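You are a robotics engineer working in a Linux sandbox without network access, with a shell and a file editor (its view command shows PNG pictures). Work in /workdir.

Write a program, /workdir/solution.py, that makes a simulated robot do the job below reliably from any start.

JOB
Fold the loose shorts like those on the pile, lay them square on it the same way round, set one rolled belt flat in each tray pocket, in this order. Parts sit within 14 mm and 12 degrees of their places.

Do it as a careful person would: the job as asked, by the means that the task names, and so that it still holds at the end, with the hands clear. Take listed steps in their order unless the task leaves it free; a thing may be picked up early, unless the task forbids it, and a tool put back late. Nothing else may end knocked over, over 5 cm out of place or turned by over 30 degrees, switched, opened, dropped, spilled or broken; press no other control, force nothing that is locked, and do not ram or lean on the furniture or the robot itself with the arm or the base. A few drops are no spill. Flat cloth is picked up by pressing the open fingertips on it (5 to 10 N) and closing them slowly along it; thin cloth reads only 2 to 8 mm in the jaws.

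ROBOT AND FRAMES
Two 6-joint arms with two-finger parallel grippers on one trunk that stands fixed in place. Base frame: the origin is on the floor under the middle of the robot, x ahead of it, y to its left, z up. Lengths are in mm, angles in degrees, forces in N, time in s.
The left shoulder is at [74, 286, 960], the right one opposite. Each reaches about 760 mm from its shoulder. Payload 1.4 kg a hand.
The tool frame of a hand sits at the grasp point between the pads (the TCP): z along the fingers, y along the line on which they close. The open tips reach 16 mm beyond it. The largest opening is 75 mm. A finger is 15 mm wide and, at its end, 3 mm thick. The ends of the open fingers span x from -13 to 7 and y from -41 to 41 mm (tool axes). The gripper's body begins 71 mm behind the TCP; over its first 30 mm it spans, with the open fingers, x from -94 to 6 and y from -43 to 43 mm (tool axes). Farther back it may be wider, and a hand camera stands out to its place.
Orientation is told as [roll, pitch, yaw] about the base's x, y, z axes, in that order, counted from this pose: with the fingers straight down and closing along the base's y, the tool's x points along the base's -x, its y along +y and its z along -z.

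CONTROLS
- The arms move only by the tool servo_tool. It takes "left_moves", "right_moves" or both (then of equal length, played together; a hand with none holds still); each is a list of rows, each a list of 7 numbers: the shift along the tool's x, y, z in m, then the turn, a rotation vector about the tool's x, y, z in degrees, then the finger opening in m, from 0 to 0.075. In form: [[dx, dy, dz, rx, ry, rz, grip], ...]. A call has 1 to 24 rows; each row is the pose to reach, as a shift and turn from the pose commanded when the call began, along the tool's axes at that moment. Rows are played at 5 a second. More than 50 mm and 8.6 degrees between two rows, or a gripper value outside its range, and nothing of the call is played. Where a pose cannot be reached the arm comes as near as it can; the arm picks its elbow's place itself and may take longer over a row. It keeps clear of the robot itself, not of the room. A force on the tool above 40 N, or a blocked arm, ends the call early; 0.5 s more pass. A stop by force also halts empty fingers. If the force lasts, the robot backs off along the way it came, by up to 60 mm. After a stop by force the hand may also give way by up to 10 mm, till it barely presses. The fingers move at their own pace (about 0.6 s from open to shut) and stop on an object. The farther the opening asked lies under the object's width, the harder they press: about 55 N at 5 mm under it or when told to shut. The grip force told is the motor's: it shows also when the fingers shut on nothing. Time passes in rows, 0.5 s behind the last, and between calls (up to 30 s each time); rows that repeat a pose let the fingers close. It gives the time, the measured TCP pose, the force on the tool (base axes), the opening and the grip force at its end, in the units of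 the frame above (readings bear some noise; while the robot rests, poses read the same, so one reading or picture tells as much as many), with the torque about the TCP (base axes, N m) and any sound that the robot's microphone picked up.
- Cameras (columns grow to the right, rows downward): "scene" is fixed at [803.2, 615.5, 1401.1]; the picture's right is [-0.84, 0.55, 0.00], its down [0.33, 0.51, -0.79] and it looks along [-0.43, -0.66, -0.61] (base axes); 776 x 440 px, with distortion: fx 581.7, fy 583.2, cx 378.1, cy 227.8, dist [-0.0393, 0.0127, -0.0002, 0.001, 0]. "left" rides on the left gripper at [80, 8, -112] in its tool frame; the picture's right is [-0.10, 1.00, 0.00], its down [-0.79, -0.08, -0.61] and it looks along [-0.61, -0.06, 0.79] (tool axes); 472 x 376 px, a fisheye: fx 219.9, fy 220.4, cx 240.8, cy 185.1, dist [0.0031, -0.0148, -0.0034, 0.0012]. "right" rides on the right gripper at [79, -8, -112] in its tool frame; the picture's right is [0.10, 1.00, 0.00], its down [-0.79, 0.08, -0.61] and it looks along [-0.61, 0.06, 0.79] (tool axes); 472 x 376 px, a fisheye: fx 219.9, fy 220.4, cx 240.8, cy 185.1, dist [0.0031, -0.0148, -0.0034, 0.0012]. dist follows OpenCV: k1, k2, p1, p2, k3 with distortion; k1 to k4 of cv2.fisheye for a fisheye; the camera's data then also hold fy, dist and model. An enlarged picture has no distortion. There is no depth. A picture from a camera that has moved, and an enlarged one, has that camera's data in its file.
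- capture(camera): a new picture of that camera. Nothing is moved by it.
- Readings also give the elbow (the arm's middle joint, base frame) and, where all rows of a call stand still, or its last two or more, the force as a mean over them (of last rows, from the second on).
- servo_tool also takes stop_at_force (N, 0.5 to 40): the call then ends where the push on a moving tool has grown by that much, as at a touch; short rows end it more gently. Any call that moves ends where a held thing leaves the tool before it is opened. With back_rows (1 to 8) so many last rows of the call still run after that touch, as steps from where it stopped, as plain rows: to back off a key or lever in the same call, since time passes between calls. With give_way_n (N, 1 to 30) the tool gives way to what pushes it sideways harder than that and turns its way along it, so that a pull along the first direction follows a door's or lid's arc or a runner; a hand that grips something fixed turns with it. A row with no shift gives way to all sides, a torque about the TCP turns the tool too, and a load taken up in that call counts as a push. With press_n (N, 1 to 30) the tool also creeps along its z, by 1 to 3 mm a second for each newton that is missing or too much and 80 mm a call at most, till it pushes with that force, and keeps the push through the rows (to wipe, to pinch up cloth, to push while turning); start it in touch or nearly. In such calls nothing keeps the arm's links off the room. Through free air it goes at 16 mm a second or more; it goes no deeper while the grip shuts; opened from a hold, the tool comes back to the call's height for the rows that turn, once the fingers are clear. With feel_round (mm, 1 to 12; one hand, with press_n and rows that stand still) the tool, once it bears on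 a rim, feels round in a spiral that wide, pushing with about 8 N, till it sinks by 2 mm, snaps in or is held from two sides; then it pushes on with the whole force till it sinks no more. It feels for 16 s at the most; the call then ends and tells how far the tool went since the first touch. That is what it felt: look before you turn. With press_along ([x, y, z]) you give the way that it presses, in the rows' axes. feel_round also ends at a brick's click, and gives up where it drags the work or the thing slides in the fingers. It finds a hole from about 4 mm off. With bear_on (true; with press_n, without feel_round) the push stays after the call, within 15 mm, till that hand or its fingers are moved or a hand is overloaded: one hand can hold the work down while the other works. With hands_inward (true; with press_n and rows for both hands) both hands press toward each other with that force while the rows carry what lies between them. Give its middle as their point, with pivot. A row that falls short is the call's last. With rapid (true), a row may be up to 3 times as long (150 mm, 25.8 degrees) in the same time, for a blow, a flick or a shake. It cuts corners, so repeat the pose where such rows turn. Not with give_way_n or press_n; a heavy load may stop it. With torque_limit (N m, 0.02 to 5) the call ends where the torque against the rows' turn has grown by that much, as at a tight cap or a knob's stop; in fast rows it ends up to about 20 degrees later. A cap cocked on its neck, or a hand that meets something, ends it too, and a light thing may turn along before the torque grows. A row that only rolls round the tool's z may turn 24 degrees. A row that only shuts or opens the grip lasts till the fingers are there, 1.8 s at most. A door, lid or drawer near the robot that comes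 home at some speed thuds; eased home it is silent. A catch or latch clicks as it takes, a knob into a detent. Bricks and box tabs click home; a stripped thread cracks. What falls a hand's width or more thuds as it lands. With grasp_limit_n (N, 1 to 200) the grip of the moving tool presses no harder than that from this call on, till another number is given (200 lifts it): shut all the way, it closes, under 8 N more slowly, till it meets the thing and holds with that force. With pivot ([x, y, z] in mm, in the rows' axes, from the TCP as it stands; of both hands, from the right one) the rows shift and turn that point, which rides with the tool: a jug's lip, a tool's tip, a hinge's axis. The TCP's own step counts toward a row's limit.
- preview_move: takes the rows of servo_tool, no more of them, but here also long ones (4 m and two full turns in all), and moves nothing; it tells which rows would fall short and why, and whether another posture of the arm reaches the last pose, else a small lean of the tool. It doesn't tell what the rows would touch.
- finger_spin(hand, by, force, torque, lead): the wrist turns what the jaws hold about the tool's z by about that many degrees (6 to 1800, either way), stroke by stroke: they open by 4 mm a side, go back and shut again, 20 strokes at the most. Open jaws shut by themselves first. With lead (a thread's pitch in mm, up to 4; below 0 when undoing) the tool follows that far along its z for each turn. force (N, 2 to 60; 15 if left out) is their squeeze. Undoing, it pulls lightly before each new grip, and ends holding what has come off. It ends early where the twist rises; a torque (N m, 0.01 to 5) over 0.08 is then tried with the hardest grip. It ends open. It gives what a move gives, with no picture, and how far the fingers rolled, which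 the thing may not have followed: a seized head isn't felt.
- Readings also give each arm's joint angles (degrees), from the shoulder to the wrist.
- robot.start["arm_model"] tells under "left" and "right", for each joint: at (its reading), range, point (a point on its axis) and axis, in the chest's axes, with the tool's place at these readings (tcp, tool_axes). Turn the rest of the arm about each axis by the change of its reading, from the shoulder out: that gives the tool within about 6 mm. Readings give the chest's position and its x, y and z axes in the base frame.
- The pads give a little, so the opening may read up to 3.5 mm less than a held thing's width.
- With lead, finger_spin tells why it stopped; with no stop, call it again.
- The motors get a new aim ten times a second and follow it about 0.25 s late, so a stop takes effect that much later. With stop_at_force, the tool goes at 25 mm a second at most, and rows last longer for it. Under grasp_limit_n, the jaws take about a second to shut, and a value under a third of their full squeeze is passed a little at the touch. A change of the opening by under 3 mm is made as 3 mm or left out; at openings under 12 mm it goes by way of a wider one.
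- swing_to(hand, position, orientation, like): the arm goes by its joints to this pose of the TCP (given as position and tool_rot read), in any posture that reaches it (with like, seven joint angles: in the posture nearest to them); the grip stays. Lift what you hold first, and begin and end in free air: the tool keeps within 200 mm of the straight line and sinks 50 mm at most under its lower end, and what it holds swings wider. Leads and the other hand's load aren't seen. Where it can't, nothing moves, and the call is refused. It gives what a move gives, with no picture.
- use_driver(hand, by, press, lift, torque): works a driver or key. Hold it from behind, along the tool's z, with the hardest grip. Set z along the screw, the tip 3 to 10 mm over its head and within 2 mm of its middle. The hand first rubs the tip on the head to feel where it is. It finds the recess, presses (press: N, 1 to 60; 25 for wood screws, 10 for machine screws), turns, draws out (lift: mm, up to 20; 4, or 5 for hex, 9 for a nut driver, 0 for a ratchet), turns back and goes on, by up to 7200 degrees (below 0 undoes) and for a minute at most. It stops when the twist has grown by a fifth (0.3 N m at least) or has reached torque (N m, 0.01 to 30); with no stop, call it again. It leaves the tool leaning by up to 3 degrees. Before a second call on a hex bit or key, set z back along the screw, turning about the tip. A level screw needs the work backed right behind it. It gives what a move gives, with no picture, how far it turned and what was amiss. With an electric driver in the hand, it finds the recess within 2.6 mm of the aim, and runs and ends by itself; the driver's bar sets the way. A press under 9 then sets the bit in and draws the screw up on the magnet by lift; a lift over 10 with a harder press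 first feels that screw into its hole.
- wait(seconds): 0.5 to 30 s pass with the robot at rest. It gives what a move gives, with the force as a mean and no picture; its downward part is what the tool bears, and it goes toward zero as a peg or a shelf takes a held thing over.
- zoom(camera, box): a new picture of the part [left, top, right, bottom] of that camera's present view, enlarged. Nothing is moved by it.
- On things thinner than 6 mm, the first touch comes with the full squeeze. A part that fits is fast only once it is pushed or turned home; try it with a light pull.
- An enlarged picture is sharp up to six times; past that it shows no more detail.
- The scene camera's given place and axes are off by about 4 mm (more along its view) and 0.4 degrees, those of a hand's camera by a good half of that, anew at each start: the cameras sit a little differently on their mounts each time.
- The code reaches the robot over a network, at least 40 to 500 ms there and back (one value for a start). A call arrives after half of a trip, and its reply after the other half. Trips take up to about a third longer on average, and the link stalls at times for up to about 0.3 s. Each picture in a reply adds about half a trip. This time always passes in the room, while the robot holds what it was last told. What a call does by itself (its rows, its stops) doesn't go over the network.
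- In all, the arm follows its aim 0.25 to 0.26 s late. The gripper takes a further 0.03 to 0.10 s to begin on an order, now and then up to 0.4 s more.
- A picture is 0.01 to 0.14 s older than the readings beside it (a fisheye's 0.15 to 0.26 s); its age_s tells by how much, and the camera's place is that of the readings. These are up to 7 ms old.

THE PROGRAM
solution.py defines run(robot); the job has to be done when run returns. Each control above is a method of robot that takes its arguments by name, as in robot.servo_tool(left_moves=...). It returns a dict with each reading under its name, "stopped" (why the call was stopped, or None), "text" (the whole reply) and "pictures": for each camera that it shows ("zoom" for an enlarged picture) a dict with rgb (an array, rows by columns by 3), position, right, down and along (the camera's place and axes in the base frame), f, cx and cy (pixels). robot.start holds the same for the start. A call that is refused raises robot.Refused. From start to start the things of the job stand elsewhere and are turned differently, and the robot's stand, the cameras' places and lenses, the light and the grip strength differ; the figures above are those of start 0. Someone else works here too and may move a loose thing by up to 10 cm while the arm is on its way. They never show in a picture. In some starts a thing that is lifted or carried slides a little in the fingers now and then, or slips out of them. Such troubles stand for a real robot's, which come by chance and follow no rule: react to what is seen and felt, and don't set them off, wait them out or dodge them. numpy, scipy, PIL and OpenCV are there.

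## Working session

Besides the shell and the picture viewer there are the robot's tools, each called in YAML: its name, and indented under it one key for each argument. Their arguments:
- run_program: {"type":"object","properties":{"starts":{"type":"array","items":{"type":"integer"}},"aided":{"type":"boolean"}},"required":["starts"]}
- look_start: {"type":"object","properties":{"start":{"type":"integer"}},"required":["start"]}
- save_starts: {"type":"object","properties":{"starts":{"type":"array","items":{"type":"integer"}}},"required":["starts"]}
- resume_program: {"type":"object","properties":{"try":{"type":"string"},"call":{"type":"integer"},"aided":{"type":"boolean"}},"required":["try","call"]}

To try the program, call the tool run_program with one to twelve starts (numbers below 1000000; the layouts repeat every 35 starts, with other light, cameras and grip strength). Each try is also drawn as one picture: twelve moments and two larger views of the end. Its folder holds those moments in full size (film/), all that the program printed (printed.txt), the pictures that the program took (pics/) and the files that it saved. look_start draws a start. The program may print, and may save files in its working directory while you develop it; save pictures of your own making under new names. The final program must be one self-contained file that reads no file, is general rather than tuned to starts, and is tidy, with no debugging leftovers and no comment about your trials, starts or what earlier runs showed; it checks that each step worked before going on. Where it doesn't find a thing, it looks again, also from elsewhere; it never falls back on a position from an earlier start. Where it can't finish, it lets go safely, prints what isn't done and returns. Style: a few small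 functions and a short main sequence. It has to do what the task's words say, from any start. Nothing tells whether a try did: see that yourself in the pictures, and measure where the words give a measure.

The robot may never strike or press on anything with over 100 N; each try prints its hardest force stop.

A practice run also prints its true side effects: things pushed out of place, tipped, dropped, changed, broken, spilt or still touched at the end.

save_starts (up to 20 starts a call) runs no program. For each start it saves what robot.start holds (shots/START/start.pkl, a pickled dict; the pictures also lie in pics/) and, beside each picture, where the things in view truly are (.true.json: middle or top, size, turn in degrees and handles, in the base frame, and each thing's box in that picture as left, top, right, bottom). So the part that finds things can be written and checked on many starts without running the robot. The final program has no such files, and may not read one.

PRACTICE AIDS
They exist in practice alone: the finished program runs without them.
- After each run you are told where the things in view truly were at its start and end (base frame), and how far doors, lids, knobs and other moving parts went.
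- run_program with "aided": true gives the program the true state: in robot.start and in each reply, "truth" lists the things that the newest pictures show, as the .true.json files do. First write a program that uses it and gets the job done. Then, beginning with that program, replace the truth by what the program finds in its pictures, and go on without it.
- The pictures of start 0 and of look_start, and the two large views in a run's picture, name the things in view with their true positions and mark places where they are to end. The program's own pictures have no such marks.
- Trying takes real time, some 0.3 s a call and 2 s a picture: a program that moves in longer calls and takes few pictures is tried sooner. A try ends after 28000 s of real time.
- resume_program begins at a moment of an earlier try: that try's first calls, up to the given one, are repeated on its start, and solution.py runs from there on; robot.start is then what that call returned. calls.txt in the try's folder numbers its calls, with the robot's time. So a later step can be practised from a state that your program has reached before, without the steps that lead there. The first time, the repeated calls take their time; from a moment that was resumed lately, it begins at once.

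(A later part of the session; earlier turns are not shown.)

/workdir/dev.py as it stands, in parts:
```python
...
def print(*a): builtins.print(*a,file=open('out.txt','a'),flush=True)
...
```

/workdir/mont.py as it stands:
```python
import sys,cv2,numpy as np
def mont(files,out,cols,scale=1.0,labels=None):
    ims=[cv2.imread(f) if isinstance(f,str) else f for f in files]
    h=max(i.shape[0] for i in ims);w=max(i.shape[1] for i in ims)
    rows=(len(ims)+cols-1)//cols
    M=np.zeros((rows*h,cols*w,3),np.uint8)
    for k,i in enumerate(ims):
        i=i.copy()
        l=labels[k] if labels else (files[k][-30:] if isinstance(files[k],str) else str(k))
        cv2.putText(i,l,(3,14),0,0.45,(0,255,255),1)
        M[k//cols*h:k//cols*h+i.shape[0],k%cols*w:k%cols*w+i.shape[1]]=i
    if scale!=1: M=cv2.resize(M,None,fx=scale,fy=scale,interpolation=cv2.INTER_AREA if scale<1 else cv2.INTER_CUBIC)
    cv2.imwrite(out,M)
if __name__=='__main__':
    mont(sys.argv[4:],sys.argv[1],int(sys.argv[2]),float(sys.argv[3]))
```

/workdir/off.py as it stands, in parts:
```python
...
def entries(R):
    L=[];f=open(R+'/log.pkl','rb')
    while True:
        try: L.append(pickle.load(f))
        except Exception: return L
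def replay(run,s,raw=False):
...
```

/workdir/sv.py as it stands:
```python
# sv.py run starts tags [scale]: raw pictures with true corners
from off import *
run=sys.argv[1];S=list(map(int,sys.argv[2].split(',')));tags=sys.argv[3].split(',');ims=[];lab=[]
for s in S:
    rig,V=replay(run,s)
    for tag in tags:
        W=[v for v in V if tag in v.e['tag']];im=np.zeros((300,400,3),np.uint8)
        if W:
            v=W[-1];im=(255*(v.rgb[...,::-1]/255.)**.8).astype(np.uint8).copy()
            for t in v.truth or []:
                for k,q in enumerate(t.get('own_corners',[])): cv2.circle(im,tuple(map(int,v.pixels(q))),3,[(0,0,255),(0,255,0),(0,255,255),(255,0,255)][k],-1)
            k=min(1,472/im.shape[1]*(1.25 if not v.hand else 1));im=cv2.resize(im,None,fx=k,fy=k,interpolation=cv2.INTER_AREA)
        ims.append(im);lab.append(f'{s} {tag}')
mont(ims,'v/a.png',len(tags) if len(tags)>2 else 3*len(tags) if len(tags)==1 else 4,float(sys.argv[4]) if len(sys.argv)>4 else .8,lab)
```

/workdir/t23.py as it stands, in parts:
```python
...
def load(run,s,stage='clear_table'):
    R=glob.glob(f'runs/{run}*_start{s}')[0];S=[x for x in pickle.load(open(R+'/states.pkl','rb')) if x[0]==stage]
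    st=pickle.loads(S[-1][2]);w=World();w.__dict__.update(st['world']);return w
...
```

View /workdir/v/a.png

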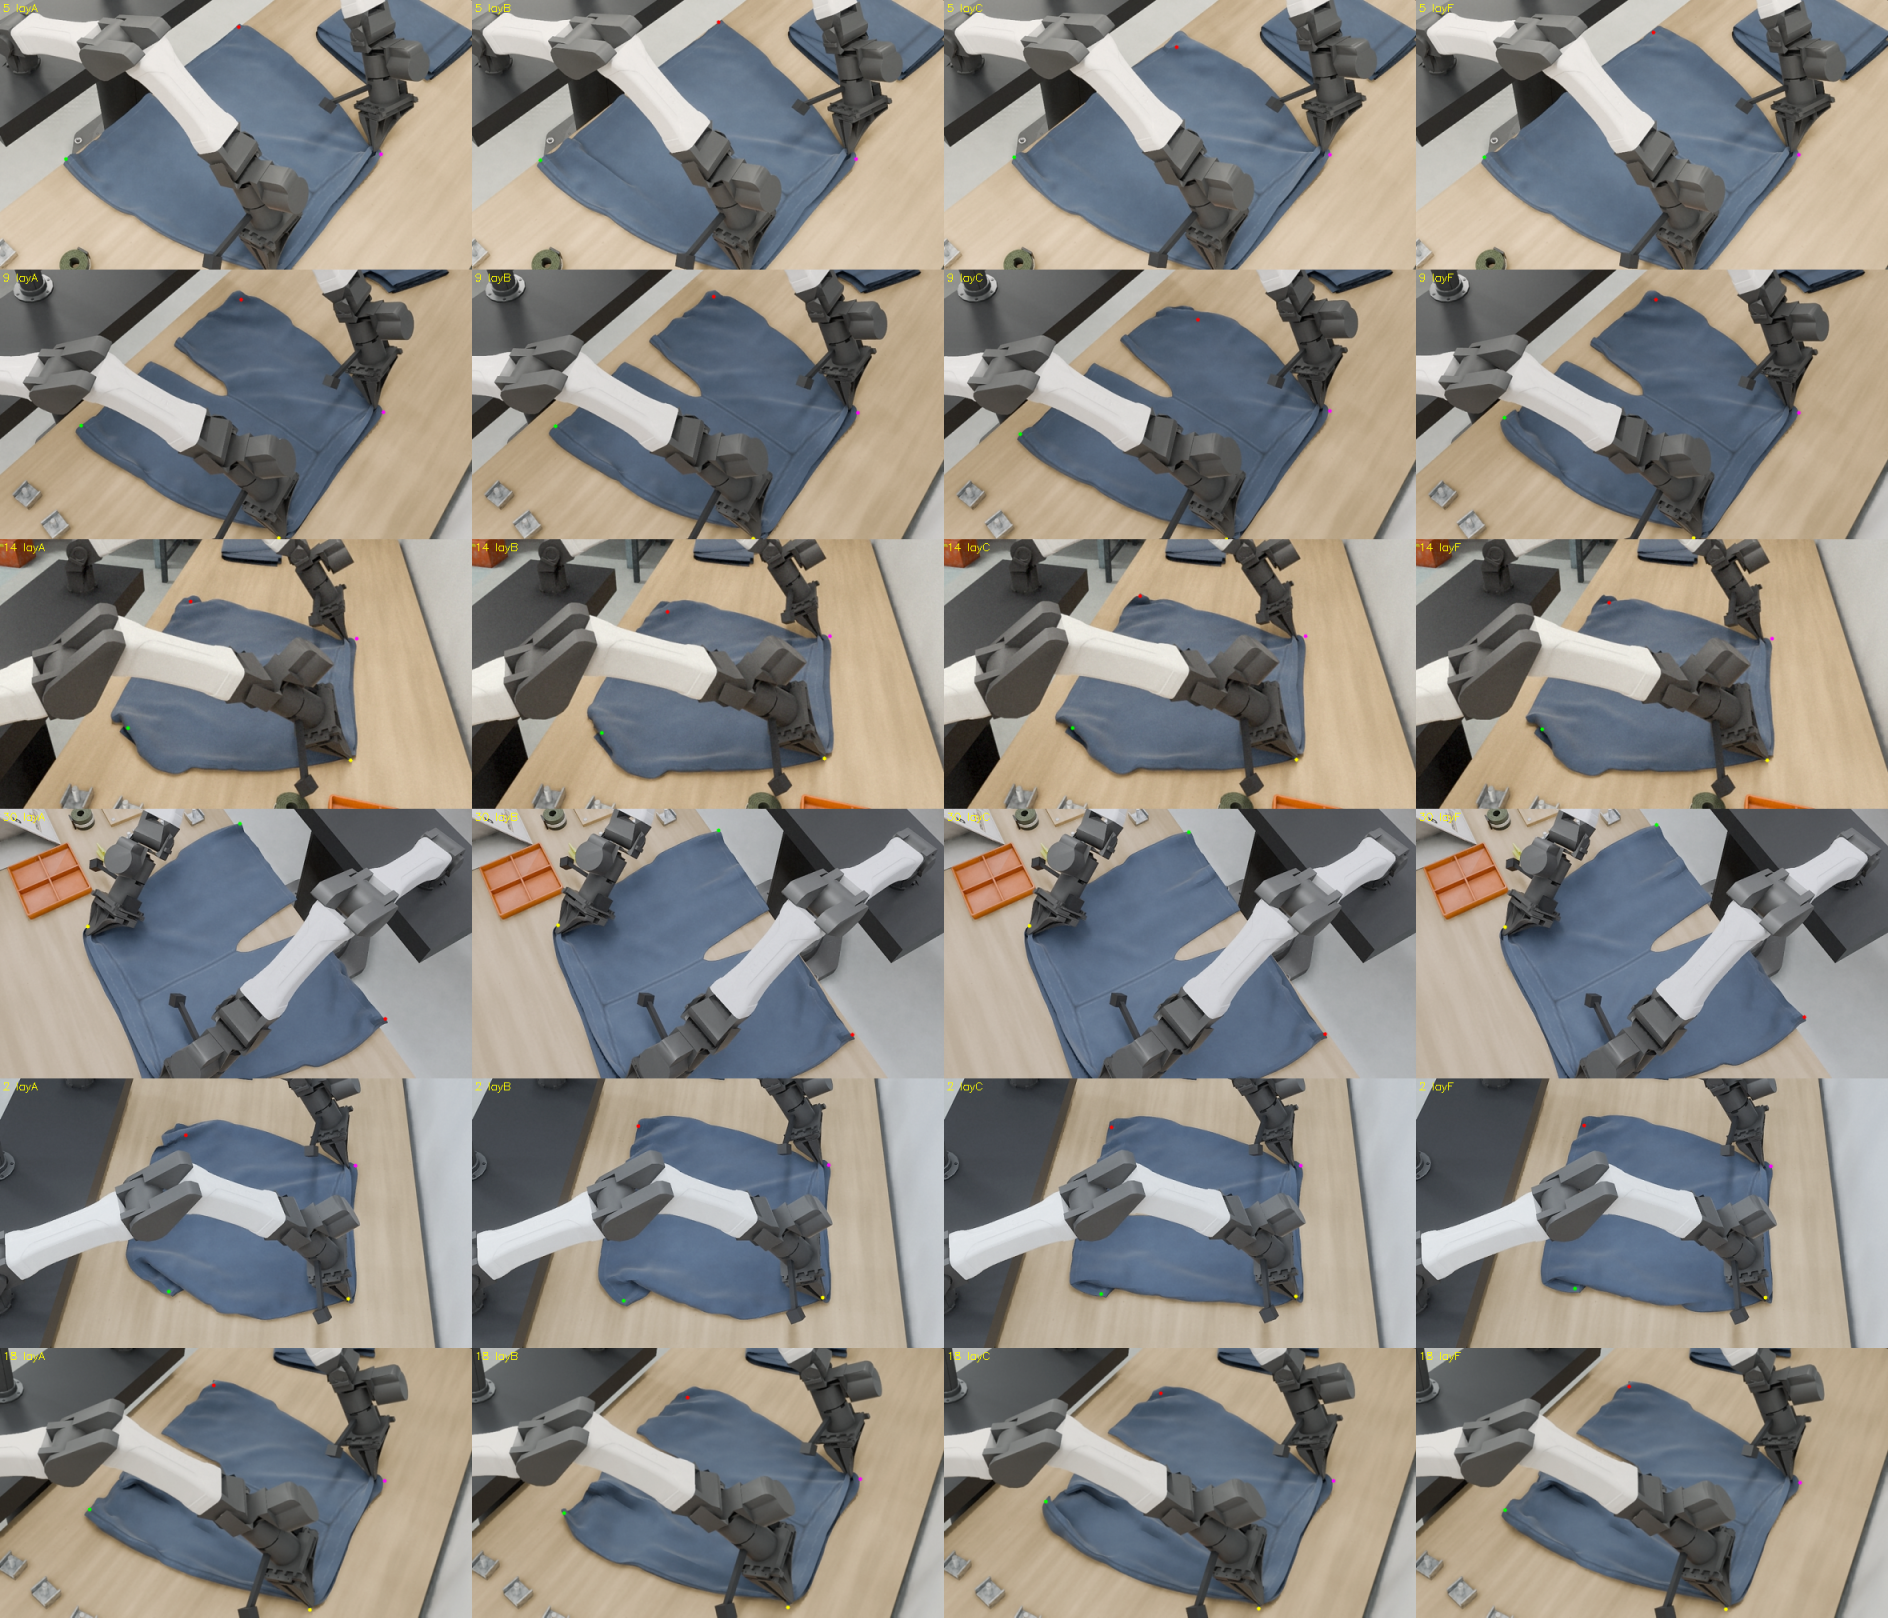

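```bash
cd /workdir; python3 sv.py 063 5,9,14,30,2,18 hangA,hangF 0.8
```

```text
(no output)
```

View /workdir/v/a.png

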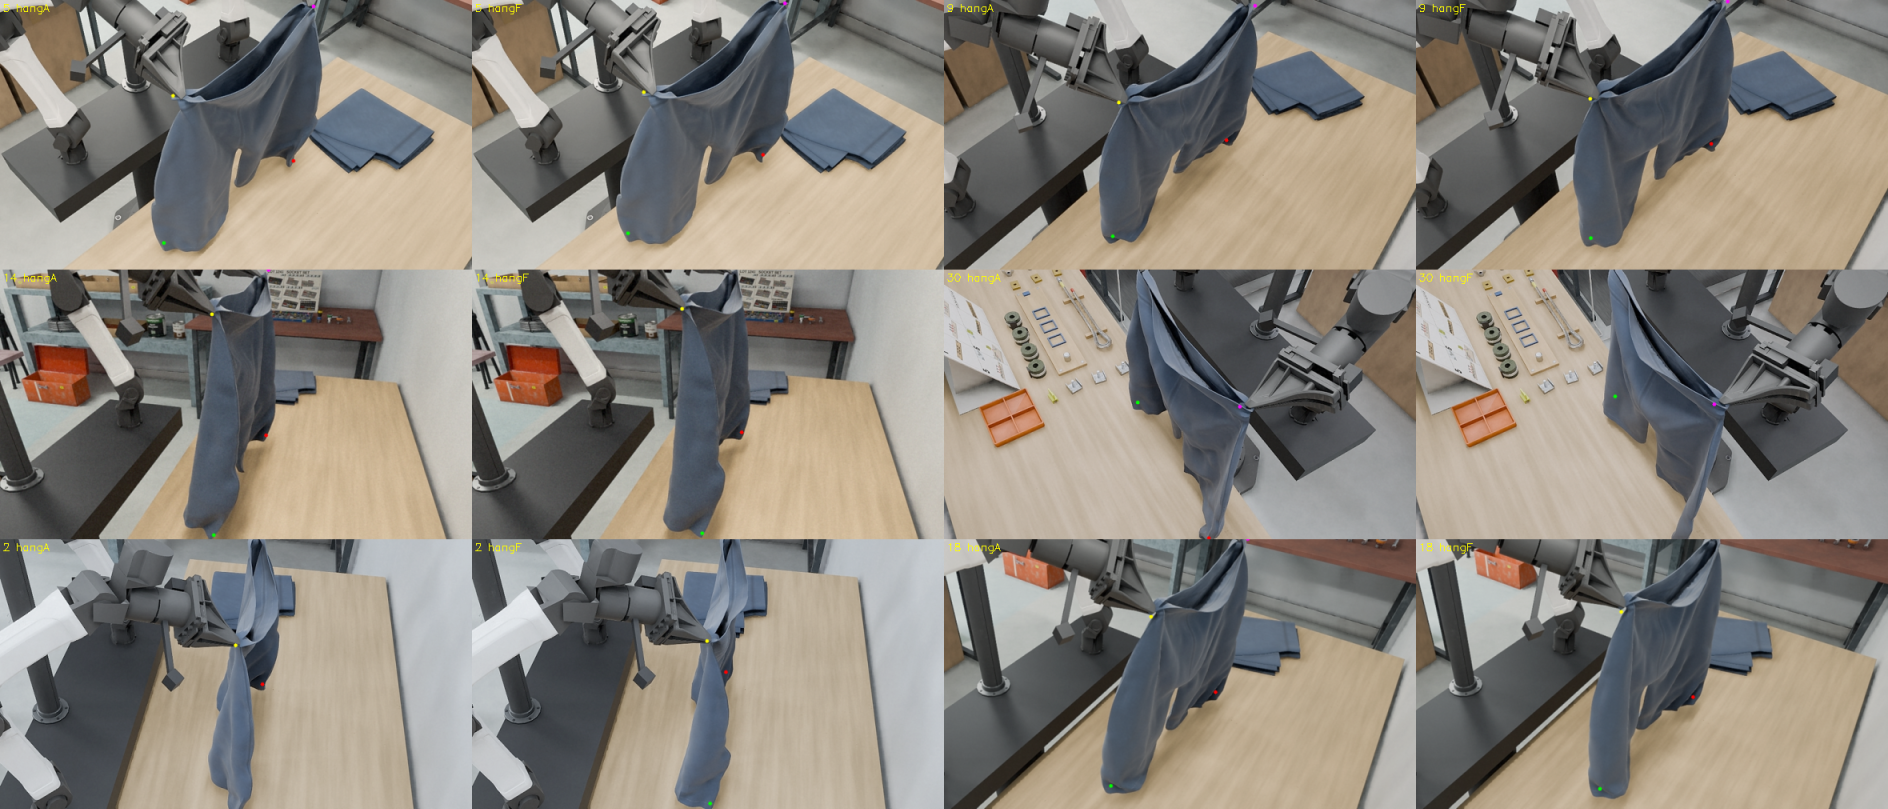

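```bash
cd /workdir; cat off.py; cat > t26.py <<'E'
from off import *
for s in (5,9,14,30,2,18):
    rig,V=replay('063',s)
    for v in V:
        if v.e['tag'].startswith('scene<'):
            C=[np.array(t['own_corners']) for t in v.truth if 'own_corners' in t]
            m=(v.e['pose']['left'][0]+v.e['pose']['right'][0])/2
            print(s,v.e['tag'][6:],(C[0]-m).astype(int).tolist() if C else None, m.astype(int))
E
python3 t26.py; python3 - <<'E'
from off import *
rig,V=replay('063',14)
print([t for t in V[-2].truth if 'own_corners' in t or 'pile' in str(t)])
E
```

```text
# offline helpers
import glob,pickle,json,sys,numpy as np,cv2
from mont import mont
np.set_printoptions(precision=2,suppress=True,linewidth=200)
exec(''.join(open(f).read()+'\n\n' for f in sorted(glob.glob('/workdir/src/[a-y]_*.py'))))
class Fake:
    class Refused(Exception): pass
    def __init__(s,start): s.start=start
def start(s):
    d=pickle.load(open(f'/workdir/shots/{s}/start.pkl','rb'));rig=Rig(Fake(d));V={}
    for h in (rig.left,rig.right,None):
        n=h.name if h else 'scene';V[n]=View(rig,h,d['pictures'][n]);rig.wood[n]=V[n].wood_colour()
    return rig,V
def entries(R):
    L=[];f=open(R+'/log.pkl','rb')
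    while True:
        try: L.append(pickle.load(f))
        except Exception: return L
def replay(run,s,raw=False):
    R=glob.glob(f'/workdir/runs/{run}*_start{s}')[0];L=entries(R)
    d=pickle.load(open(f'/workdir/shots/{s%35}/start.pkl','rb'));rig=Rig(Fake(d));V=[]
    try:
        st=pickle.loads(pickle.load(open(R+'/states.pkl','rb'))[0][2])
        for h,dd in zip(rig.hands,st['hands']): h.__dict__.update(dd)
    except Exception as e: print(e)
    for e in L:
        h={'left':rig.left,'right':rig.right,'scene':None}[e['cam']];e['pic']['rgb']=cv2.imdecode(e['pic']['rgb'],1)
        if not raw: rig.left.errors,rig.right.errors,rig.mounts,_=e['cal']
        rig.wood=e['cal'][3]
        if h: h.q,h.width=e['q'],e['opening']
        v=View(rig,h,e['pic']);v.truth=e['truth'];v.e=e;V.append(v)
    return rig,V
def truths(V,name): return np.array(list({tuple(t['centre']) for v in V for t in v.truth or [] if t['name']==name}))
def dry(hand,path,step=30):
    "worst shortfall, worst joint step and postures along a path of poses"
    pts=[(np.array(p,float),r,0,0) for p,r in path];q=hand.posture(*pts[0][:2]);worst=jump=0;qs=[q.astype(int).tolist()]
    for a,b in zip(pts,pts[1:]):
        n=int(np.ceil(max(1,np.linalg.norm(b[0]-a[0])/step,np.linalg.norm(twist(a[1].T@b[1]))/7.8)))
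        for i in range(n):
            p,r,*_=between(a,b,(i+1)/n);q2=hand.solve(p,r,q);P=hand.forward(q2)[0]
            worst=max(worst,np.linalg.norm(P[:3,3]-p)+np.linalg.norm(twist(r@P[:3,:3].T)));jump=max(jump,abs(q2-q).max());q=q2
        qs.append(q.astype(int).tolist())
    return int(worst),int(jump),qs
5 hangC [[78, 181, -457], [-16, -155, -465], [4, -170, -3], [17, 148, 2]] [ 392  -59 1235]
5 layC [[-405, 191, -29], [-430, -288, -14], [6, -185, -1], [24, 167, 2]] [680 -59 770]
5 hangF [[38, 225, -456], [-46, -215, -469], [3, -184, -4], [17, 164, 7]] [ 389  -60 1241]
5 layF [[-426, 238, -22], [-430, -291, -9], [7, -185, 0], [23, 168, 1]] [676 -59 763]
5 hangA [[52, 218, -460], [-18, -219, -473], [4, -186, -5], [17, 164, 6]] [ 391  -58 1236]
5 layA [[-435, 254, -20], [-429, -296, -8], [8, -186, 0], [21, 169, 1]] [675 -60 762]
5 hangB [[58, 227, -462], [-11, -216, -472], [4, -184, -4], [18, 165, 5]] [ 389  -60 1236]
5 layB [[-434, 281, -22], [-430, -291, -16], [6, -183, 0], [26, 167, -4]] [680 -62 767]
9 hangC [[57, 204, -456], [-12, -164, -452], [3, -166, -8], [25, 163, 0]] [ 390  109 1238]
9 layC [[-342, 223, -27], [-432, -274, -13], [4, -182, -3], [23, 179, -8]] [680 112 768]
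9 hangF [[46, 240, -453], [-15, -203, -458], [1, -180, -8], [25, 181, 1]] [ 389  110 1243]
9 layF [[-399, 249, -11], [-435, -231, -2], [1, -182, -3], [24, 179, -9]] [676 110 762]
9 hangA [[5, 239, -458], [-32, -207, -456], [1, -180, -9], [26, 180, 1]] [ 389  110 1236]
9 layA [[-396, 250, -11], [-436, -252, -8], [2, -182, -3], [24, 180, -9]] [676 111 762]
9 hangB [[4, 237, -459], [-23, -205, -456], [4, -180, -7], [25, 178, 0]] [ 389  111 1234]
9 layB [[-408, 262, -18], [-438, -249, -17], [1, -180, -4], [24, 179, -10]] [681 110 768]
14 hangB [[60, 235, -455], [37, -218, -450], [6, -183, -8], [23, 181, 6]] [ 389  199 1239]
14 layB [[-383, 234, -27], [-388, -208, -27], [5, -186, -8], [26, 179, 0]] [679 202 768]
14 hangC [[30, 210, -455], [8, -171, -455], [8, -166, -10], [24, 166, 4]] [ 390  199 1236]
14 layC [[-396, 280, -5], [-397, -195, -29], [2, -187, -9], [31, 180, 0]] [681 200 770]
14 hangF [[44, 252, -449], [33, -182, -453], [5, -179, -9], [24, 184, 8]] [ 387  199 1242]
14 layF [[-395, 263, -10], [-395, -200, -21], [6, -186, -6], [26, 181, -2]] [676 201 762]
14 hangA [[31, 244, -452], [-2, -191, -453], [5, -181, -10], [25, 184, 7]] [ 390  200 1236]
14 layA [[-406, 278, -17], [-394, -196, -21], [6, -185, -7], [27, 181, -2]] [676 201 762]
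30 hangA [[50, 245, -460], [9, -197, -460], [-3, -186, -6], [26, 178, 3]] [ 389  200 1236]
30 layA [[-431, 286, 0], [-428, -281, -6], [2, -188, 2], [23, 179, -2]] [710 203 761]
30 hangB [[30, 260, -466], [-16, -201, -464], [-2, -187, -6], [26, 178, 3]] [ 390  200 1240]
30 layB [[-409, 307, -9], [-438, -254, -15], [0, -187, 2], [28, 180, -2]] [716 202 769]
30 hangC [[62, 222, -468], [-26, -181, -465], [-2, -170, -7], [22, 162, 5]] [ 390  200 1237]
30 layC [[-412, 304, -12], [-434, -257, -21], [0, -187, 2], [27, 180, -1]] [716 204 771]
30 hangF [[57, 255, -467], [-14, -208, -467], [-3, -184, -8], [26, 181, 5]] [ 389  199 1243]
30 layF [[-440, 286, -3], [-430, -279, -10], [1, -186, 1], [26, 183, -7]] [710 202 760]
2 hangA [[63, 211, -456], [40, -236, -452], [5, -179, -2], [24, 176, 2]] [ 390   49 1237]
2 layA [[-367, 230, -22], [-337, -210, -21], [3, -180, -4], [27, 179, -6]] [677  49 763]
2 hangB [[68, 235, -450], [67, -203, -449], [4, -179, -2], [27, 178, 1]] [ 390   50 1238]
2 layB [[-420, 250, -24], [-369, -237, -25], [3, -180, -5], [28, 184, -13]] [680  50 767]
2 hangC [[69, 217, -457], [58, -189, -448], [4, -162, -2], [30, 162, -2]] [ 391   49 1237]
2 layC [[-417, 249, -28], [-362, -219, -27], [5, -178, -3], [27, 179, -12]] [680  49 769]
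2 hangF [[36, 249, -456], [40, -198, -450], [4, -177, -2], [27, 180, 0]] [ 389   50 1243]
2 layF [[-414, 254, -22], [-357, -207, -21], [5, -179, -3], [26, 181, -11]] [677  50 763]
18 hangB [[52, 228, -453], [-16, -191, -451], [7, -181, -10], [21, 181, 5]] [ 390  159 1240]
18 layB [[-399, 228, -30], [-417, -246, -18], [9, -185, -1], [26, 182, -6]] [680 162 772]
18 hangC [[26, 234, -455], [-39, -183, -449], [4, -165, -8], [26, 166, 1]] [ 390  159 1239]
18 layC [[-405, 245, -26], [-413, -221, 0], [8, -185, -3], [28, 182, -5]] [681 162 768]
18 hangF [[44, 244, -452], [7, -186, -453], [5, -178, -8], [23, 184, 5]] [ 388  159 1243]
18 layF [[-417, 259, -13], [-423, -241, -10], [8, -184, -3], [27, 183, -7]] [675 160 761]
18 hangA [[21, 258, -450], [-30, -200, -452], [8, -179, -10], [20, 182, 6]] [ 389  160 1238]
18 layA [[-419, 264, -13], [-423, -240, -9], [8, -185, -4], [26, 182, -2]] [675 161 760]
[{'name': 'blue work shorts', 'centre': [477.0, 214.0, 745.0], 'corners': [[267.0, 492.0, 752.0], [250.0, 11.0, 754.0], [683.0, 16.0, 755.0], [699.0, 391.0, 757.0]], 'top_z': 771.0, 'own_corners': [[270.0, 480.0, 745.0], [282.0, 5.0, 741.0], [683.0, 16.0, 755.0], [704.0, 383.0, 760.0]], 'lies_open': 0.9, 'neck': [702.0, 199.0, 742.0]}]
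```

```bash
cd /workdir; cat e40.py; grep -n "def trail" -A40 lib1.py
```

```text
def run(robot):
    b=Bot(robot)
    u=-8;K=np.array([359,175,0.]);G=K-dirv(u+90)*35+UP*739
    R=scoop(b,dict(left=(G,u-12,30,5)),w=75,depth=15,before=12,force=2)['left']
    b.snap('left');b.look([470,50,740],400)
    U=-3;Kt=np.array([532,429,0])-139*dirv(U)+158*dirv(U+90);P0=b.pose('left')[0];P1=Kt+Rz(U-u)@(P0-K)
    p,phi=plan_tow(P0,u+136,P1,U+136);print(p[::4],phi[::4])
    s=np.r_[0,np.cumsum(np.hypot(*np.diff(p,axis=0).T))]
    z=np.interp(s,[0,80,s[-1]-80,s[-1]],[P0[2],815,815,800])
    W=[([*p[i],z[i]],leaned('left',p[i],Rz(phi[i]-phi[0])@R)) for i in range(2,41,2)]
    for k in range(0,20,5):
        b.go(left=W[k:k+5],step=22,load=0.7,hold=1,tag='tow');print(phi[2*k+10]-136);b.look([*(W[k+4][0][:2]+np.array([100,-130])),760],450)
    b.settle('left',tag='end')
    b.go(left=(np.array(W[-1][0])-UP*8,None),load=0);b.go(left=(None,None,45),n=2,hold=1)
    R=W[-1][1];q=np.array(W[-1][0])-50*R[:,2]-20*dirv(U)
    b.go(left=[(q,None),(q+UP*80,None),([250,650,1000],ori(40,15))])
    b.look([520,420,760],400)
    for t in b.log[-1]['truth']:
        if 'folded' in t['name'] or 'own_corners' in t: print(t)
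249:def trail(path,phi,L):
250-    out=[phi]
251-    for d in np.diff(path,axis=0):
252-        phi+=np.hypot(*d)*np.sin(np.arctan2(d[1],d[0])-phi)/L;out.append(phi)
253-    return np.array(out)
254-def plan_tow(P0,phi0,P1,phi1,L=230,rmax=700):
255-    t=np.linspace(0,1,41)[:,None];P0=np.array(P0[:2],float);P1=np.array(P1[:2],float)
256-    def curve(x): return (1-t)**3*P0+3*t*(1-t)**2*x[:2]+3*t*t*(1-t)*x[2:]+t**3*P1
257-    def res(x):
258-        p=curve(x);phi=trail(p,np.radians(phi0),L);d=np.diff(p,axis=0)
259-        off=np.degrees((np.arctan2(d[:,1],d[:,0])-phi[:-1]+np.pi)%(2*np.pi)-np.pi)
260-        return np.r_[3*(np.degrees(phi[-1])-phi1),0.02*off,0.5*np.maximum(abs(off)-60,0),np.maximum(np.hypot(*(p-BASE['left']).T)-rmax,0),0.05*np.hypot(*d.T)]
261-    x=least_squares(res,np.r_[P0+(P1-P0)/3+[80,0],P1-200*dirv(phi1)[:2]]).x
262-    p=curve(x);return p,np.degrees(trail(p,np.radians(phi0),L))
263-def leaned(h,p,R,extra=0):
264-    "R leaned outward as far as the reach needs"
265-    out=dirv(azim(h,p));have=np.degrees(np.arctan2(R[:,2]@out,-R[2,2]));need=lean(h,p,-90)+extra
266-    return Rot.from_rotvec(np.cross(out,UP)*max(0,need-have),degrees=True).as_matrix()@R
```

```bash
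cd /workdir; ls runs | tail -60 | tr '\n' ' '; grep -l "tow" runs/*/printed.txt runs/*/out.txt 2>/dev/null; grep -n "def scoop" -A26 lib1.py; grep -n "def side_ori\|def bank" -A8 lib1.py
```

```text
040_start5 041_start5 042_start5 043_start5 044_start5 045_start5 046_start5 047_start5 048_start5 049_start5 050_start5 051_start5 052_start5 053_start5 054_start5 055_start5 056_start5 057_start5 058_start0 058_start12 058_start14 058_start18 058_start2 058_start20 058_start25 058_start26 058_start30 058_start31 058_start5 058_start6 059_start12 059_start14 059_start2 059_start26 059_start30 059_start5 060_start0 060_start14 060_start18 060_start2 060_start30 060_start5 061_start0 061_start14 061_start18 061_start2 061_start30 061_start5 062_start0 062_start14 062_start18 062_start2 062_start30 062_start5 063_start14 063_start18 063_start2 063_start30 063_start5 063_start9 runs/057_start5/printed.txt
227:def scoop_ori(inward,bank,tilt,h):
228-    "fingers lean by bank toward inward (azimuth) and by tilt along the edge, away from the robot; jaws close across the edge"
229-    s=1 if np.sin(np.radians(inward))>0 else -1
230-    return Rz(inward-90*s)@Rx(s*bank)@ori(0,tilt)
231-def low_tip(R,w):
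232-    "offset from the TCP to the tip of the lower finger"
233-    return 16*R[:,2]-np.sign(R[2,1])*(w/2+2)*R[:,1]-UP*abs(R[2,0])*4
234:def scoop(b,T,force=3,w=26,before=15,depth=25,watch=None):
235-    "T: hand -> (edge point, inward azimuth, bank, tilt)"
236-    R={h:scoop_ori(*t[1:],h) for h,t in T.items()}
237-    def at(h,s,dz,g): return (np.array(T[h][0],float)+dirv(T[h][1])*s+UP*dz-low_tip(R[h],g),R[h],g)
238-    b.go(**{h:[at(h,-before,90,w),at(h,-before,25,w)] for h in T},hold=1);b.settle(*T)
239-    b.go(**{h:at(h,-before,0,w) for h in T},n=5,hold=1,push=force,tag='down')
240-    if watch: watch()
241-    b.go(**{h:at(h,depth,0,w) for h in T},n=8,hold=1,push=force,tag='slide')
242-    if watch: watch()
243-    b.go(**{h:at(h,depth,2,0) for h in T},n=4,hold=2,push=1,tag='shut')
244-    b.go(**{h:at(h,depth-10,20,0) for h in T},n=3,tag='raise')
245-    if watch: watch()
246-    for h in T: b.trim[h][:]=0
247-    return R
248-from scipy.optimize import least_squares
249-def trail(path,phi,L):
250-    out=[phi]
251-    for d in np.diff(path,axis=0):
252-        phi+=np.hypot(*d)*np.sin(np.arctan2(d[1],d[0])-phi)/L;out.append(phi)
253-    return np.array(out)
254-def plan_tow(P0,phi0,P1,phi1,L=230,rmax=700):
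255-    t=np.linspace(0,1,41)[:,None];P0=np.array(P0[:2],float);P1=np.array(P1[:2],float)
256-    def curve(x): return (1-t)**3*P0+3*t*(1-t)**2*x[:2]+3*t*t*(1-t)*x[2:]+t**3*P1
257-    def res(x):
258-        p=curve(x);phi=trail(p,np.radians(phi0),L);d=np.diff(p,axis=0)
259-        off=np.degrees((np.arctan2(d[:,1],d[:,0])-phi[:-1]+np.pi)%(2*np.pi)-np.pi)
260-        return np.r_[3*(np.degrees(phi[-1])-phi1),0.02*off,0.5*np.maximum(abs(off)-60,0),np.maximum(np.hypot(*(p-BASE['left']).T)-rmax,0),0.05*np.hypot(*d.T)]
209:def banked(R,out,rise,w,most=22):
210-    "R turned about its level heading so that the finger on the side out is lower by rise at opening w"
211-    y=R[:,1]*np.sign(R[:,1]@out);ax=np.cross(UP,y);ax/=np.linalg.norm(ax)
212-    a=min(np.radians(most),np.arcsin(min(1,rise/max(w,1e-3))))
213-    return Rot.from_rotvec(ax*a).as_matrix()@R
214-def edge2(b,T,force=8,rows=8,watch=None):
215-    "T: hand -> (tip,R,opening,out,rise)"
216-    def at(h,w,dz=0):
217-        tip,R,w0,out,rise=T[h];Q=banked(R,np.array(out,float),rise,w)
```

```bash
cd /workdir; tail -40 runs/057_start5/printed.txt | cut -c1-420; ls runs/057_start5 runs/057_start5/pics | tail -40; python3 - <<'E'
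import glob,cv2
from mont import mont
F=sorted(glob.glob('runs/057_start5/pics/*.png'))[-7:]
mont([cv2.resize(cv2.imread(f),None,fx=470/cv2.imread(f).shape[1],fy=470/cv2.imread(f).shape[1]) for f in F],'v/a.png',4,1,[f[-14:] for f in F])
E
```

```text
down t=226.7 l p=[358.9 137.8 770.9] e=[-8.2  3.6 -1.9] re=[ 0.7  1.2 -0.1] F=[-1.3, 1.8, 8.7] w=74.9 q=[ 25  17 149 -17  97  93]
slide t=229.4 l p=[362.3 136.2 767.6] e=[-30.1  11.3  -5.3] re=[ 2.1  6.1 -1.1] F=[-9.3, 7.7, 19.8] w=74.9 q=[ 24  18 143  -8  96  92]
shut t=231.4 l p=[363.6 133.8 759.2] e=[ 1.7 -2.2  3.1] re=[-0.6 -1.1  0.1] F=[0.7, -0.1, 2.2] w=8.6 q=[ 25  21 150 -25  97  94]
raise t=233.4 l p=[358.1 136.3 777.1] e=[ 5.6 -3.2  3. ] re=[-1.1 -1.6  0. ] F=[2.1, -0.9, -2.0] w=4.2 q=[ 25  15 152 -22  97  94]
   T [[474, -91, 741], [506, -126, 751], [590, -44, 748], [592, -19, 757]] neck [613.0, 144.0, 754.0] open 0.3 top 790.0
[[358.1 136.3]
 [506.2 238.3]
 [599.6 324.1]
 [647.  394.8]
 [656.7 451.5]
 [637.4 495.2]
 [597.6 526.9]
 [545.8 547.7]
 [490.6 558.7]
 [440.5 560.9]
 [404.  555.4]] [128.   85.7  67.6  64.1  67.9  76.1  87.2 100.  112.6 123.5 131.7]
tow t=239.4 l p=[622.4 353.3 811.9] e=[-6.1 -8.  -3.1] re=[-1.5  2.1 -0. ] F=[-3.7, -2.5, 0.2] w=3.9 q=[-14  65  47  41  55  -5]
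-71.33585950729427
   T [[478, 147, 741], [463, 102, 751], [578, 69, 748], [601, 79, 757]] neck [755.0, 137.0, 749.0] open 0.29 top 838.0
tow t=243.1 l p=[637.6 485.7 813.9] e=[ 0.2 -9.5 -1.1] re=[-1.6  0.1 -0.9] F=[-12.4, -8.5, 0.3] w=3.9 q=[-26  67  46  28  53  -5]
-59.923653296285835
   T [[584, 225, 741], [593, 180, 751], [708, 200, 748], [724, 218, 756]] neck [844.0, 332.0, 750.0] open 0.29 top 845.0
tow t=246.7 l p=[525.7 547.  811. ] e=[ 7.6 -7.4 -4. ] re=[-0.6 -2.  -1.2] F=[4.4, 1.3, -0.7] w=3.9 q=[-37  62  51  48  59  13]
-29.59215256130271
   T [[611, 266, 742], [634, 249, 749], [725, 321, 746], [730, 346, 754]] neck [776.0, 505.0, 746.0] open 0.29 top 828.0
tow t=249.8 l p=[415.  552.3 800.5] e=[11.  -3.2  0.5] re=[-0.  -2.6 -1.4] F=[3.6, 1.5, -0.3] w=3.9 q=[-47  36 104  16  63  30]
-4.342503292051589
   T [[610, 299, 779], [628, 304, 787], [695, 405, 773], [680, 427, 785]] neck [674.0, 592.0, 784.0] open 0.3 top 815.0
end t=251.6 l p=[405.4 555.3 799.8] e=[ 1.4 -0.1 -0.2] re=[-0.2 -2.4 -0.7] F=[2.7, 0.0, -0.8] w=3.9 q=[-48  36 105  16  63  29]
   T [[602, 305, 785], [622, 310, 783], [687, 411, 780], [672, 433, 788]] neck [663.0, 599.0, 779.0] open 0.31 top 813.0
{'name': 'blue work shorts', 'centre': [535.0, 459.0, 783.0], 'corners': [[664.0, 603.0, 788.0], [404.0, 565.0, 800.0], [433.0, 306.0, 779.0], [622.0, 310.0, 783.0]], 'top_z': 813.0, 'own_corners': [[602.0, 305.0, 785.0], [622.0, 310.0, 783.0], [687.0, 411.0, 780.0], [672.0, 433.0, 788.0]], 'lies_open': 0.31, 'neck': [663.0, 599.0, 779.0]}
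{'name': 'folded work shorts', 'centre': [532.0, 429.0, 764.0], 'size': [317.0, 278.0, 16.0], 'yaw': -93.0, 'tilt': 0, 'foot_top_z': [756.0, 772.0]}
{'name': 'folded work shorts', 'centre': [523.0, 420.0, 748.0], 'size': [317.0, 278.0, 16.0], 'yaw': -95.0, 'tilt': 0, 'foot_top_z': [737.0, 758.0]}
runs/057_start5:
calls.txt
film
film.png
log.pkl
pics
printed.txt
solution.py
states.pkl

runs/057_start5/pics:
140_zoom.json
140_zoom.png
150_left.json
150_left.png
151_zoom.json
151_zoom.png
154_zoom.json
154_zoom.png
156_zoom.json
156_zoom.png
158_zoom.json
158_zoom.png
160_zoom.json
160_zoom.png
166_zoom.json
166_zoom.png
```

View /workdir/v/a.png

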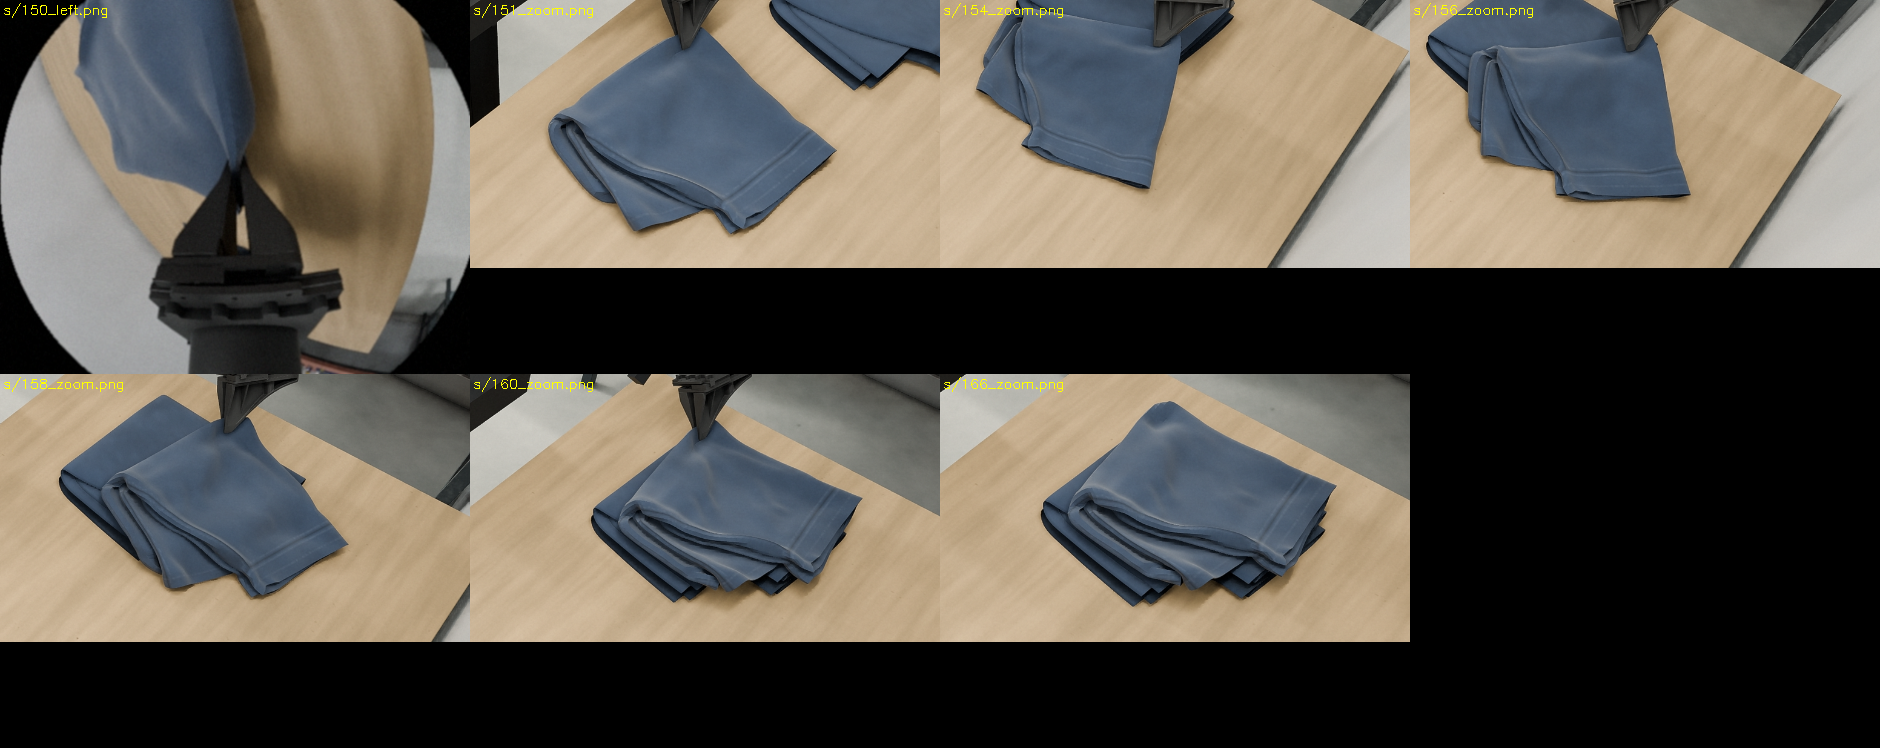

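```bash
cd /workdir; cat > t27.py <<'E'
from off import *
from scipy.interpolate import CubicSpline
P=np.array([[358.1,136.3],[506.2,238.3],[599.6,324.1],[647.,394.8],[656.7,451.5],[637.4,495.2],[597.6,526.9],[545.8,547.7],[490.6,558.7],[440.5,560.9],[404.,555.4]])
p=CubicSpline(np.arange(11),P)(np.linspace(0,10,41))
err=np.array([[0,0],[-6.1,-8],[.2,-9.5],[7.6,-7.4],[11,-3.2]]);p=p+np.c_[[np.interp(np.arange(41),range(0,41,10),e) for e in err.T]].T
def trail(path,phi,L):
    out=[phi]
    for d in np.diff(path,axis=0):
        for _ in range(4): phi+=np.hypot(*d)/4*np.sin(np.arctan2(d[1],d[0])-phi)/L
        out.append(phi)
    return np.degrees(out)
m=np.array([-61,-38.6,-10.8,8.5])
f=lambda x: trail(p,np.radians(x[1]-8),x[0])[10::10]-(x[1]-8)-m
r=least_squares(f,[230,136]);print(r.x,r.fun,f([230,136]))
E
python3 t27.py; grep -n "def tow\|def pile\|def fit_pile" *.py src/*.py; cat x3.py
```

```text
[217.71 124.82] [ 4.63 -5.39 -2.53  3.93] [ -0.64 -13.81 -13.04  -7.96]
e5.py:3:    def pile():
for n in 'pinch flip scoop corner rim find_tab'.split(): traced(n)
def cloth_truth(*vs):
    for v in vs:
        for t in v.truth or []:
            if 'own_corners' in t: return np.array(t['own_corners'])
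def find_loose_corner(rig,world):
    h=rig.right;V=[]
    for p,hd in (((330,-230,1130),60),((530,-215,1130),85),((400,-250,1130),70)):
        rig.move({h:(p,tool(hd,70))},hold=1);V.append(rig.look(h));print('B',cloth_truth(V[-1])[2:].tolist())
    B=cloth_truth(*V[::-1])[2];R=tool(36,65)
    rig.move({h:(B+R@[-17,-10,-130],R)},hold=1);rig.look(h)
    return B
def finish(rig,world):
    sight_shorts(rig,world,world.packet,TABLE+10);rig.rest(rig.right)
    overlook(rig,rig.left,at(world.packet),330)
    overlook(rig,rig.left,at(world.pile,PILE_TOP),330);peek(rig,rig.left,at(world.pile,PILE_TOP),300);rig.rest(rig.left)
def run(robot): steps(robot,survey,find_cloth,clear_table,hang_up,catch_corner,lay_out,carry_hem,carry_waist,smooth,fold_across,finish)
```

```bash
cd /workdir; python3 - <<'E'
import json,glob,numpy as np
for s in range(35):
    T={}
    for f in glob.glob(f'shots/{s}/pics/*.true.json')+glob.glob(f'shots/{s}/*.true.json'):
        d=json.load(open(f));d=d if isinstance(d,list) else d.get('things',d)
        for t in d:
            if 'folded' in t['name']: T[t['centre'][2]]=t
    if len(T)<2: print(s,len(T));continue
    lo,hi=[T[k] for k in sorted(T)][-2:];u=np.radians(hi['yaw']+90);d=np.subtract(lo['centre'],hi['centre'])[:2]
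    print(s,len(T),hi['centre'],hi['yaw']+90,'lower',np.round([d@[np.cos(u),np.sin(u)],d@[-np.sin(u),np.cos(u)]]),lo['yaw']-hi['yaw'],hi['size'])
E
ls shots/5 shots/5/pics; ls start0 start0/pics
```

```text
0 0
1 0
2 0
3 0
4 0
5 0
6 0
7 0
8 0
9 0
10 0
11 0
12 0
13 0
14 0
15 0
16 0
17 0
18 0
19 0
20 0
21 0
22 0
23 0
24 0
25 0
26 0
27 0
28 0
29 0
30 0
31 0
32 0
33 0
34 0
shots/5:
pics
start.pkl

shots/5/pics:
000_left.json
000_left.png
000_left.true.json
000_right.json
000_right.png
000_right.true.json
000_scene.json
000_scene.png
000_scene.true.json
start0:
pics

start0/pics:
000_left.json
000_left.png
000_right.json
000_right.png
000_scene.json
000_scene.png
```

```bash
cd /workdir; head -c 900 shots/5/pics/000_scene.true.json; echo; python3 - <<'E'
from off import *
for R in sorted(glob.glob('runs/05[89]*')+glob.glob('runs/06*')):
    T={}
    for e in entries(R):
        for t in e['truth'] or []:
            if 'folded' in t['name']: T[t['centre'][2]]=t
    if len(T)<2: continue
    lo,hi=[T[k] for k in sorted(T)][-2:];u=np.radians(hi['yaw']+90);d=np.subtract(lo['centre'],hi['centre'])[:2]
    print(R,len(T),hi['centre'],hi['yaw']+90,'lower',np.round([d@[np.cos(u),np.sin(u)],d@[-np.sin(u),np.cos(u)]]),lo['yaw']-hi['yaw'],hi['size'])
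E
```

```text
{"time_s": 0.0, "things": [{"name": "blue work shorts", "centre": [489.0, 44.0, 773.0], "corners": [[536.0, 166.0, 741.0], [382.0, 111.0, 779.0], [438.0, -71.0, 744.0], [606.0, -17.0, 749.0]], "top_z": 855.0, "own_corners": [[443.0, 60.0, 741.0], [441.0, -54.0, 741.0], [548.0, -76.0, 747.0], [583.0, 44.0, 742.0]], "lies_open": 0.18, "neck": [511.0, -30.0, 741.0], "box": [423, 189, 511, 282]}, {"name": "orange tray", "centre": [680.0, -356.0, 751.0], "size": [150.0, 150.0, 22.0], "yaw": -85.0, "tilt": 0, "foot_top_z": [740.0, 762.0], "box": [371, 349, 473, 458]}, {"name": "rolled belt", "centre": [352.0, -369.0, 758.0], "size": [54.0, 55.0, 36.0], "yaw": -151.0, "tilt": 0, "foot_top_z": [740.0, 776.0], "box": [302, 285, 325, 314]}, {"name": "rolled belt", "centre": [323.0, -481.0, 758.0], "size": [54.0, 55.0, 36.0], "yaw": -66.0, "tilt": 0, "foot_top_z": [740.0, 776.0], "box": [253, 309, 
runs/058_start0 2 [502.0, 572.0, 764.0] -5.0 lower [-8. -7.] -2.0 [317.0, 278.0, 16.0]
runs/058_start12 2 [556.0, 660.0, 764.0] 2.0 lower [ -7. -13.] -3.0 [317.0, 278.0, 16.0]
runs/058_start18 2 [412.0, 791.0, 764.0] 23.0 lower [-9.  5.] -3.0 [317.0, 278.0, 16.0]
runs/058_start2 2 [391.0, 665.0, 764.0] 5.0 lower [-7. -9.] -2.0 [317.0, 278.0, 16.0]
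runs/058_start20 2 [527.0, 652.0, 764.0] -18.0 lower [-1.  1.] -3.0 [317.0, 278.0, 16.0]
runs/058_start25 2 [522.0, 664.0, 764.0] -6.0 lower [-7. -6.] -3.0 [317.0, 278.0, 16.0]
runs/058_start26 2 [499.0, 618.0, 764.0] -12.0 lower [-3. -3.] -3.0 [317.0, 278.0, 16.0]
runs/058_start31 2 [490.0, 774.0, 764.0] -10.0 lower [-5. -4.] -3.0 [317.0, 278.0, 16.0]
runs/058_start5 2 [532.0, 429.0, 764.0] -3.0 lower [-9. -9.] -2.0 [317.0, 278.0, 16.0]
runs/059_start12 2 [556.0, 660.0, 764.0] 2.0 lower [ -7. -13.] -3.0 [317.0, 278.0, 16.0]
runs/059_start2 2 [391.0, 665.0, 764.0] 5.0 lower [-7. -9.] -2.0 [317.0, 278.0, 16.0]
runs/059_start26 2 [499.0, 618.0, 764.0] -12.0 lower [-3. -3.] -3.0 [317.0, 278.0, 16.0]
runs/059_start5 2 [532.0, 429.0, 764.0] -3.0 lower [-9. -9.] -2.0 [317.0, 278.0, 16.0]
runs/060_start0 2 [502.0, 572.0, 764.0] -5.0 lower [-8. -7.] -2.0 [317.0, 278.0, 16.0]
runs/060_start14 2 [414.0, 927.0, 764.0] 8.0 lower [-6. -8.] -3.0 [317.0, 278.0, 16.0]
runs/060_start18 2 [412.0, 791.0, 764.0] 23.0 lower [-9.  5.] -3.0 [317.0, 278.0, 16.0]
runs/060_start2 2 [391.0, 665.0, 764.0] 5.0 lower [-7. -9.] -2.0 [317.0, 278.0, 16.0]
runs/060_start30 2 [507.0, 856.0, 764.0] -2.0 lower [ -9. -10.] -3.0 [317.0, 278.0, 16.0]
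runs/060_start5 2 [532.0, 429.0, 764.0] -3.0 lower [-9. -9.] -2.0 [317.0, 278.0, 16.0]
runs/061_start0 2 [502.0, 572.0, 764.0] -5.0 lower [-8. -7.] -2.0 [317.0, 278.0, 16.0]
runs/061_start14 2 [414.0, 927.0, 764.0] 8.0 lower [-6. -8.] -3.0 [317.0, 278.0, 16.0]
runs/061_start18 2 [412.0, 791.0, 764.0] 23.0 lower [-9.  5.] -3.0 [317.0, 278.0, 16.0]
runs/061_start2 2 [391.0, 665.0, 764.0] 5.0 lower [-7. -9.] -2.0 [317.0, 278.0, 16.0]
runs/061_start30 2 [507.0, 856.0, 764.0] -2.0 lower [ -9. -10.] -3.0 [317.0, 278.0, 16.0]
runs/061_start5 2 [532.0, 429.0, 764.0] -3.0 lower [-9. -9.] -2.0 [317.0, 278.0, 16.0]
runs/062_start0 2 [502.0, 572.0, 764.0] -5.0 lower [-8. -7.] -2.0 [317.0, 278.0, 16.0]
runs/062_start14 2 [414.0, 927.0, 764.0] 8.0 lower [-6. -8.] -3.0 [317.0, 278.0, 16.0]
runs/062_start18 2 [412.0, 791.0, 764.0] 23.0 lower [-9.  5.] -3.0 [317.0, 278.0, 16.0]
runs/062_start2 2 [391.0, 665.0, 764.0] 5.0 lower [-7. -9.] -2.0 [317.0, 278.0, 16.0]
runs/062_start30 2 [507.0, 856.0, 764.0] -2.0 lower [ -9. -10.] -3.0 [317.0, 278.0, 16.0]
runs/062_start5 2 [532.0, 429.0, 764.0] -3.0 lower [-9. -9.] -2.0 [317.0, 278.0, 16.0]
runs/063_start14 2 [414.0, 927.0, 764.0] 8.0 lower [-6. -8.] -3.0 [317.0, 278.0, 16.0]
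runs/063_start18 2 [412.0, 791.0, 764.0] 23.0 lower [-9.  5.] -3.0 [317.0, 278.0, 16.0]
runs/063_start2 2 [391.0, 665.0, 764.0] 5.0 lower [-7. -9.] -2.0 [317.0, 278.0, 16.0]
runs/063_start30 2 [507.0, 856.0, 764.0] -2.0 lower [ -9. -10.] -3.0 [317.0, 278.0, 16.0]
runs/063_start5 2 [532.0, 429.0, 764.0] -3.0 lower [-9. -9.] -2.0 [317.0, 278.0, 16.0]
runs/063_start9 2 [446.0, 727.0, 764.0] -23.0 lower [1. 5.] -3.0 [317.0, 278.0, 16.0]
```

```bash
cd /workdir; python3 - <<'E'
from off import *
ims=[];lab=[]
for run,s in (('061',5),('061',0),('061',2),('060',5),('060',0)):
    rig,V=replay(run,s)
    W=[v for v in V if 'finish' in v.e['tag']]
    print(run,s,[(v.e['tag'],v.eye.astype(int).tolist()) for v in W])
    for v in W: ims.append(v.rgb[...,::-1].copy());lab.append(f"{run} {s} {v.e['tag']}")
mont(ims[:12],'v/a.png',4,.9,lab[:12])
E
```

```text
061 5 []
061 0 [('sight_shorts<finish', [253, 257, 1113]), ('sight_shorts<finish', [247, -137, 1111]), ('overlook<finish', [513, 90, 1069]), ('overlook<finish', [475, 632, 1101]), ('peek<finish', [311, 478, 1132])]
061 2 []
060 5 []
060 0 []
```

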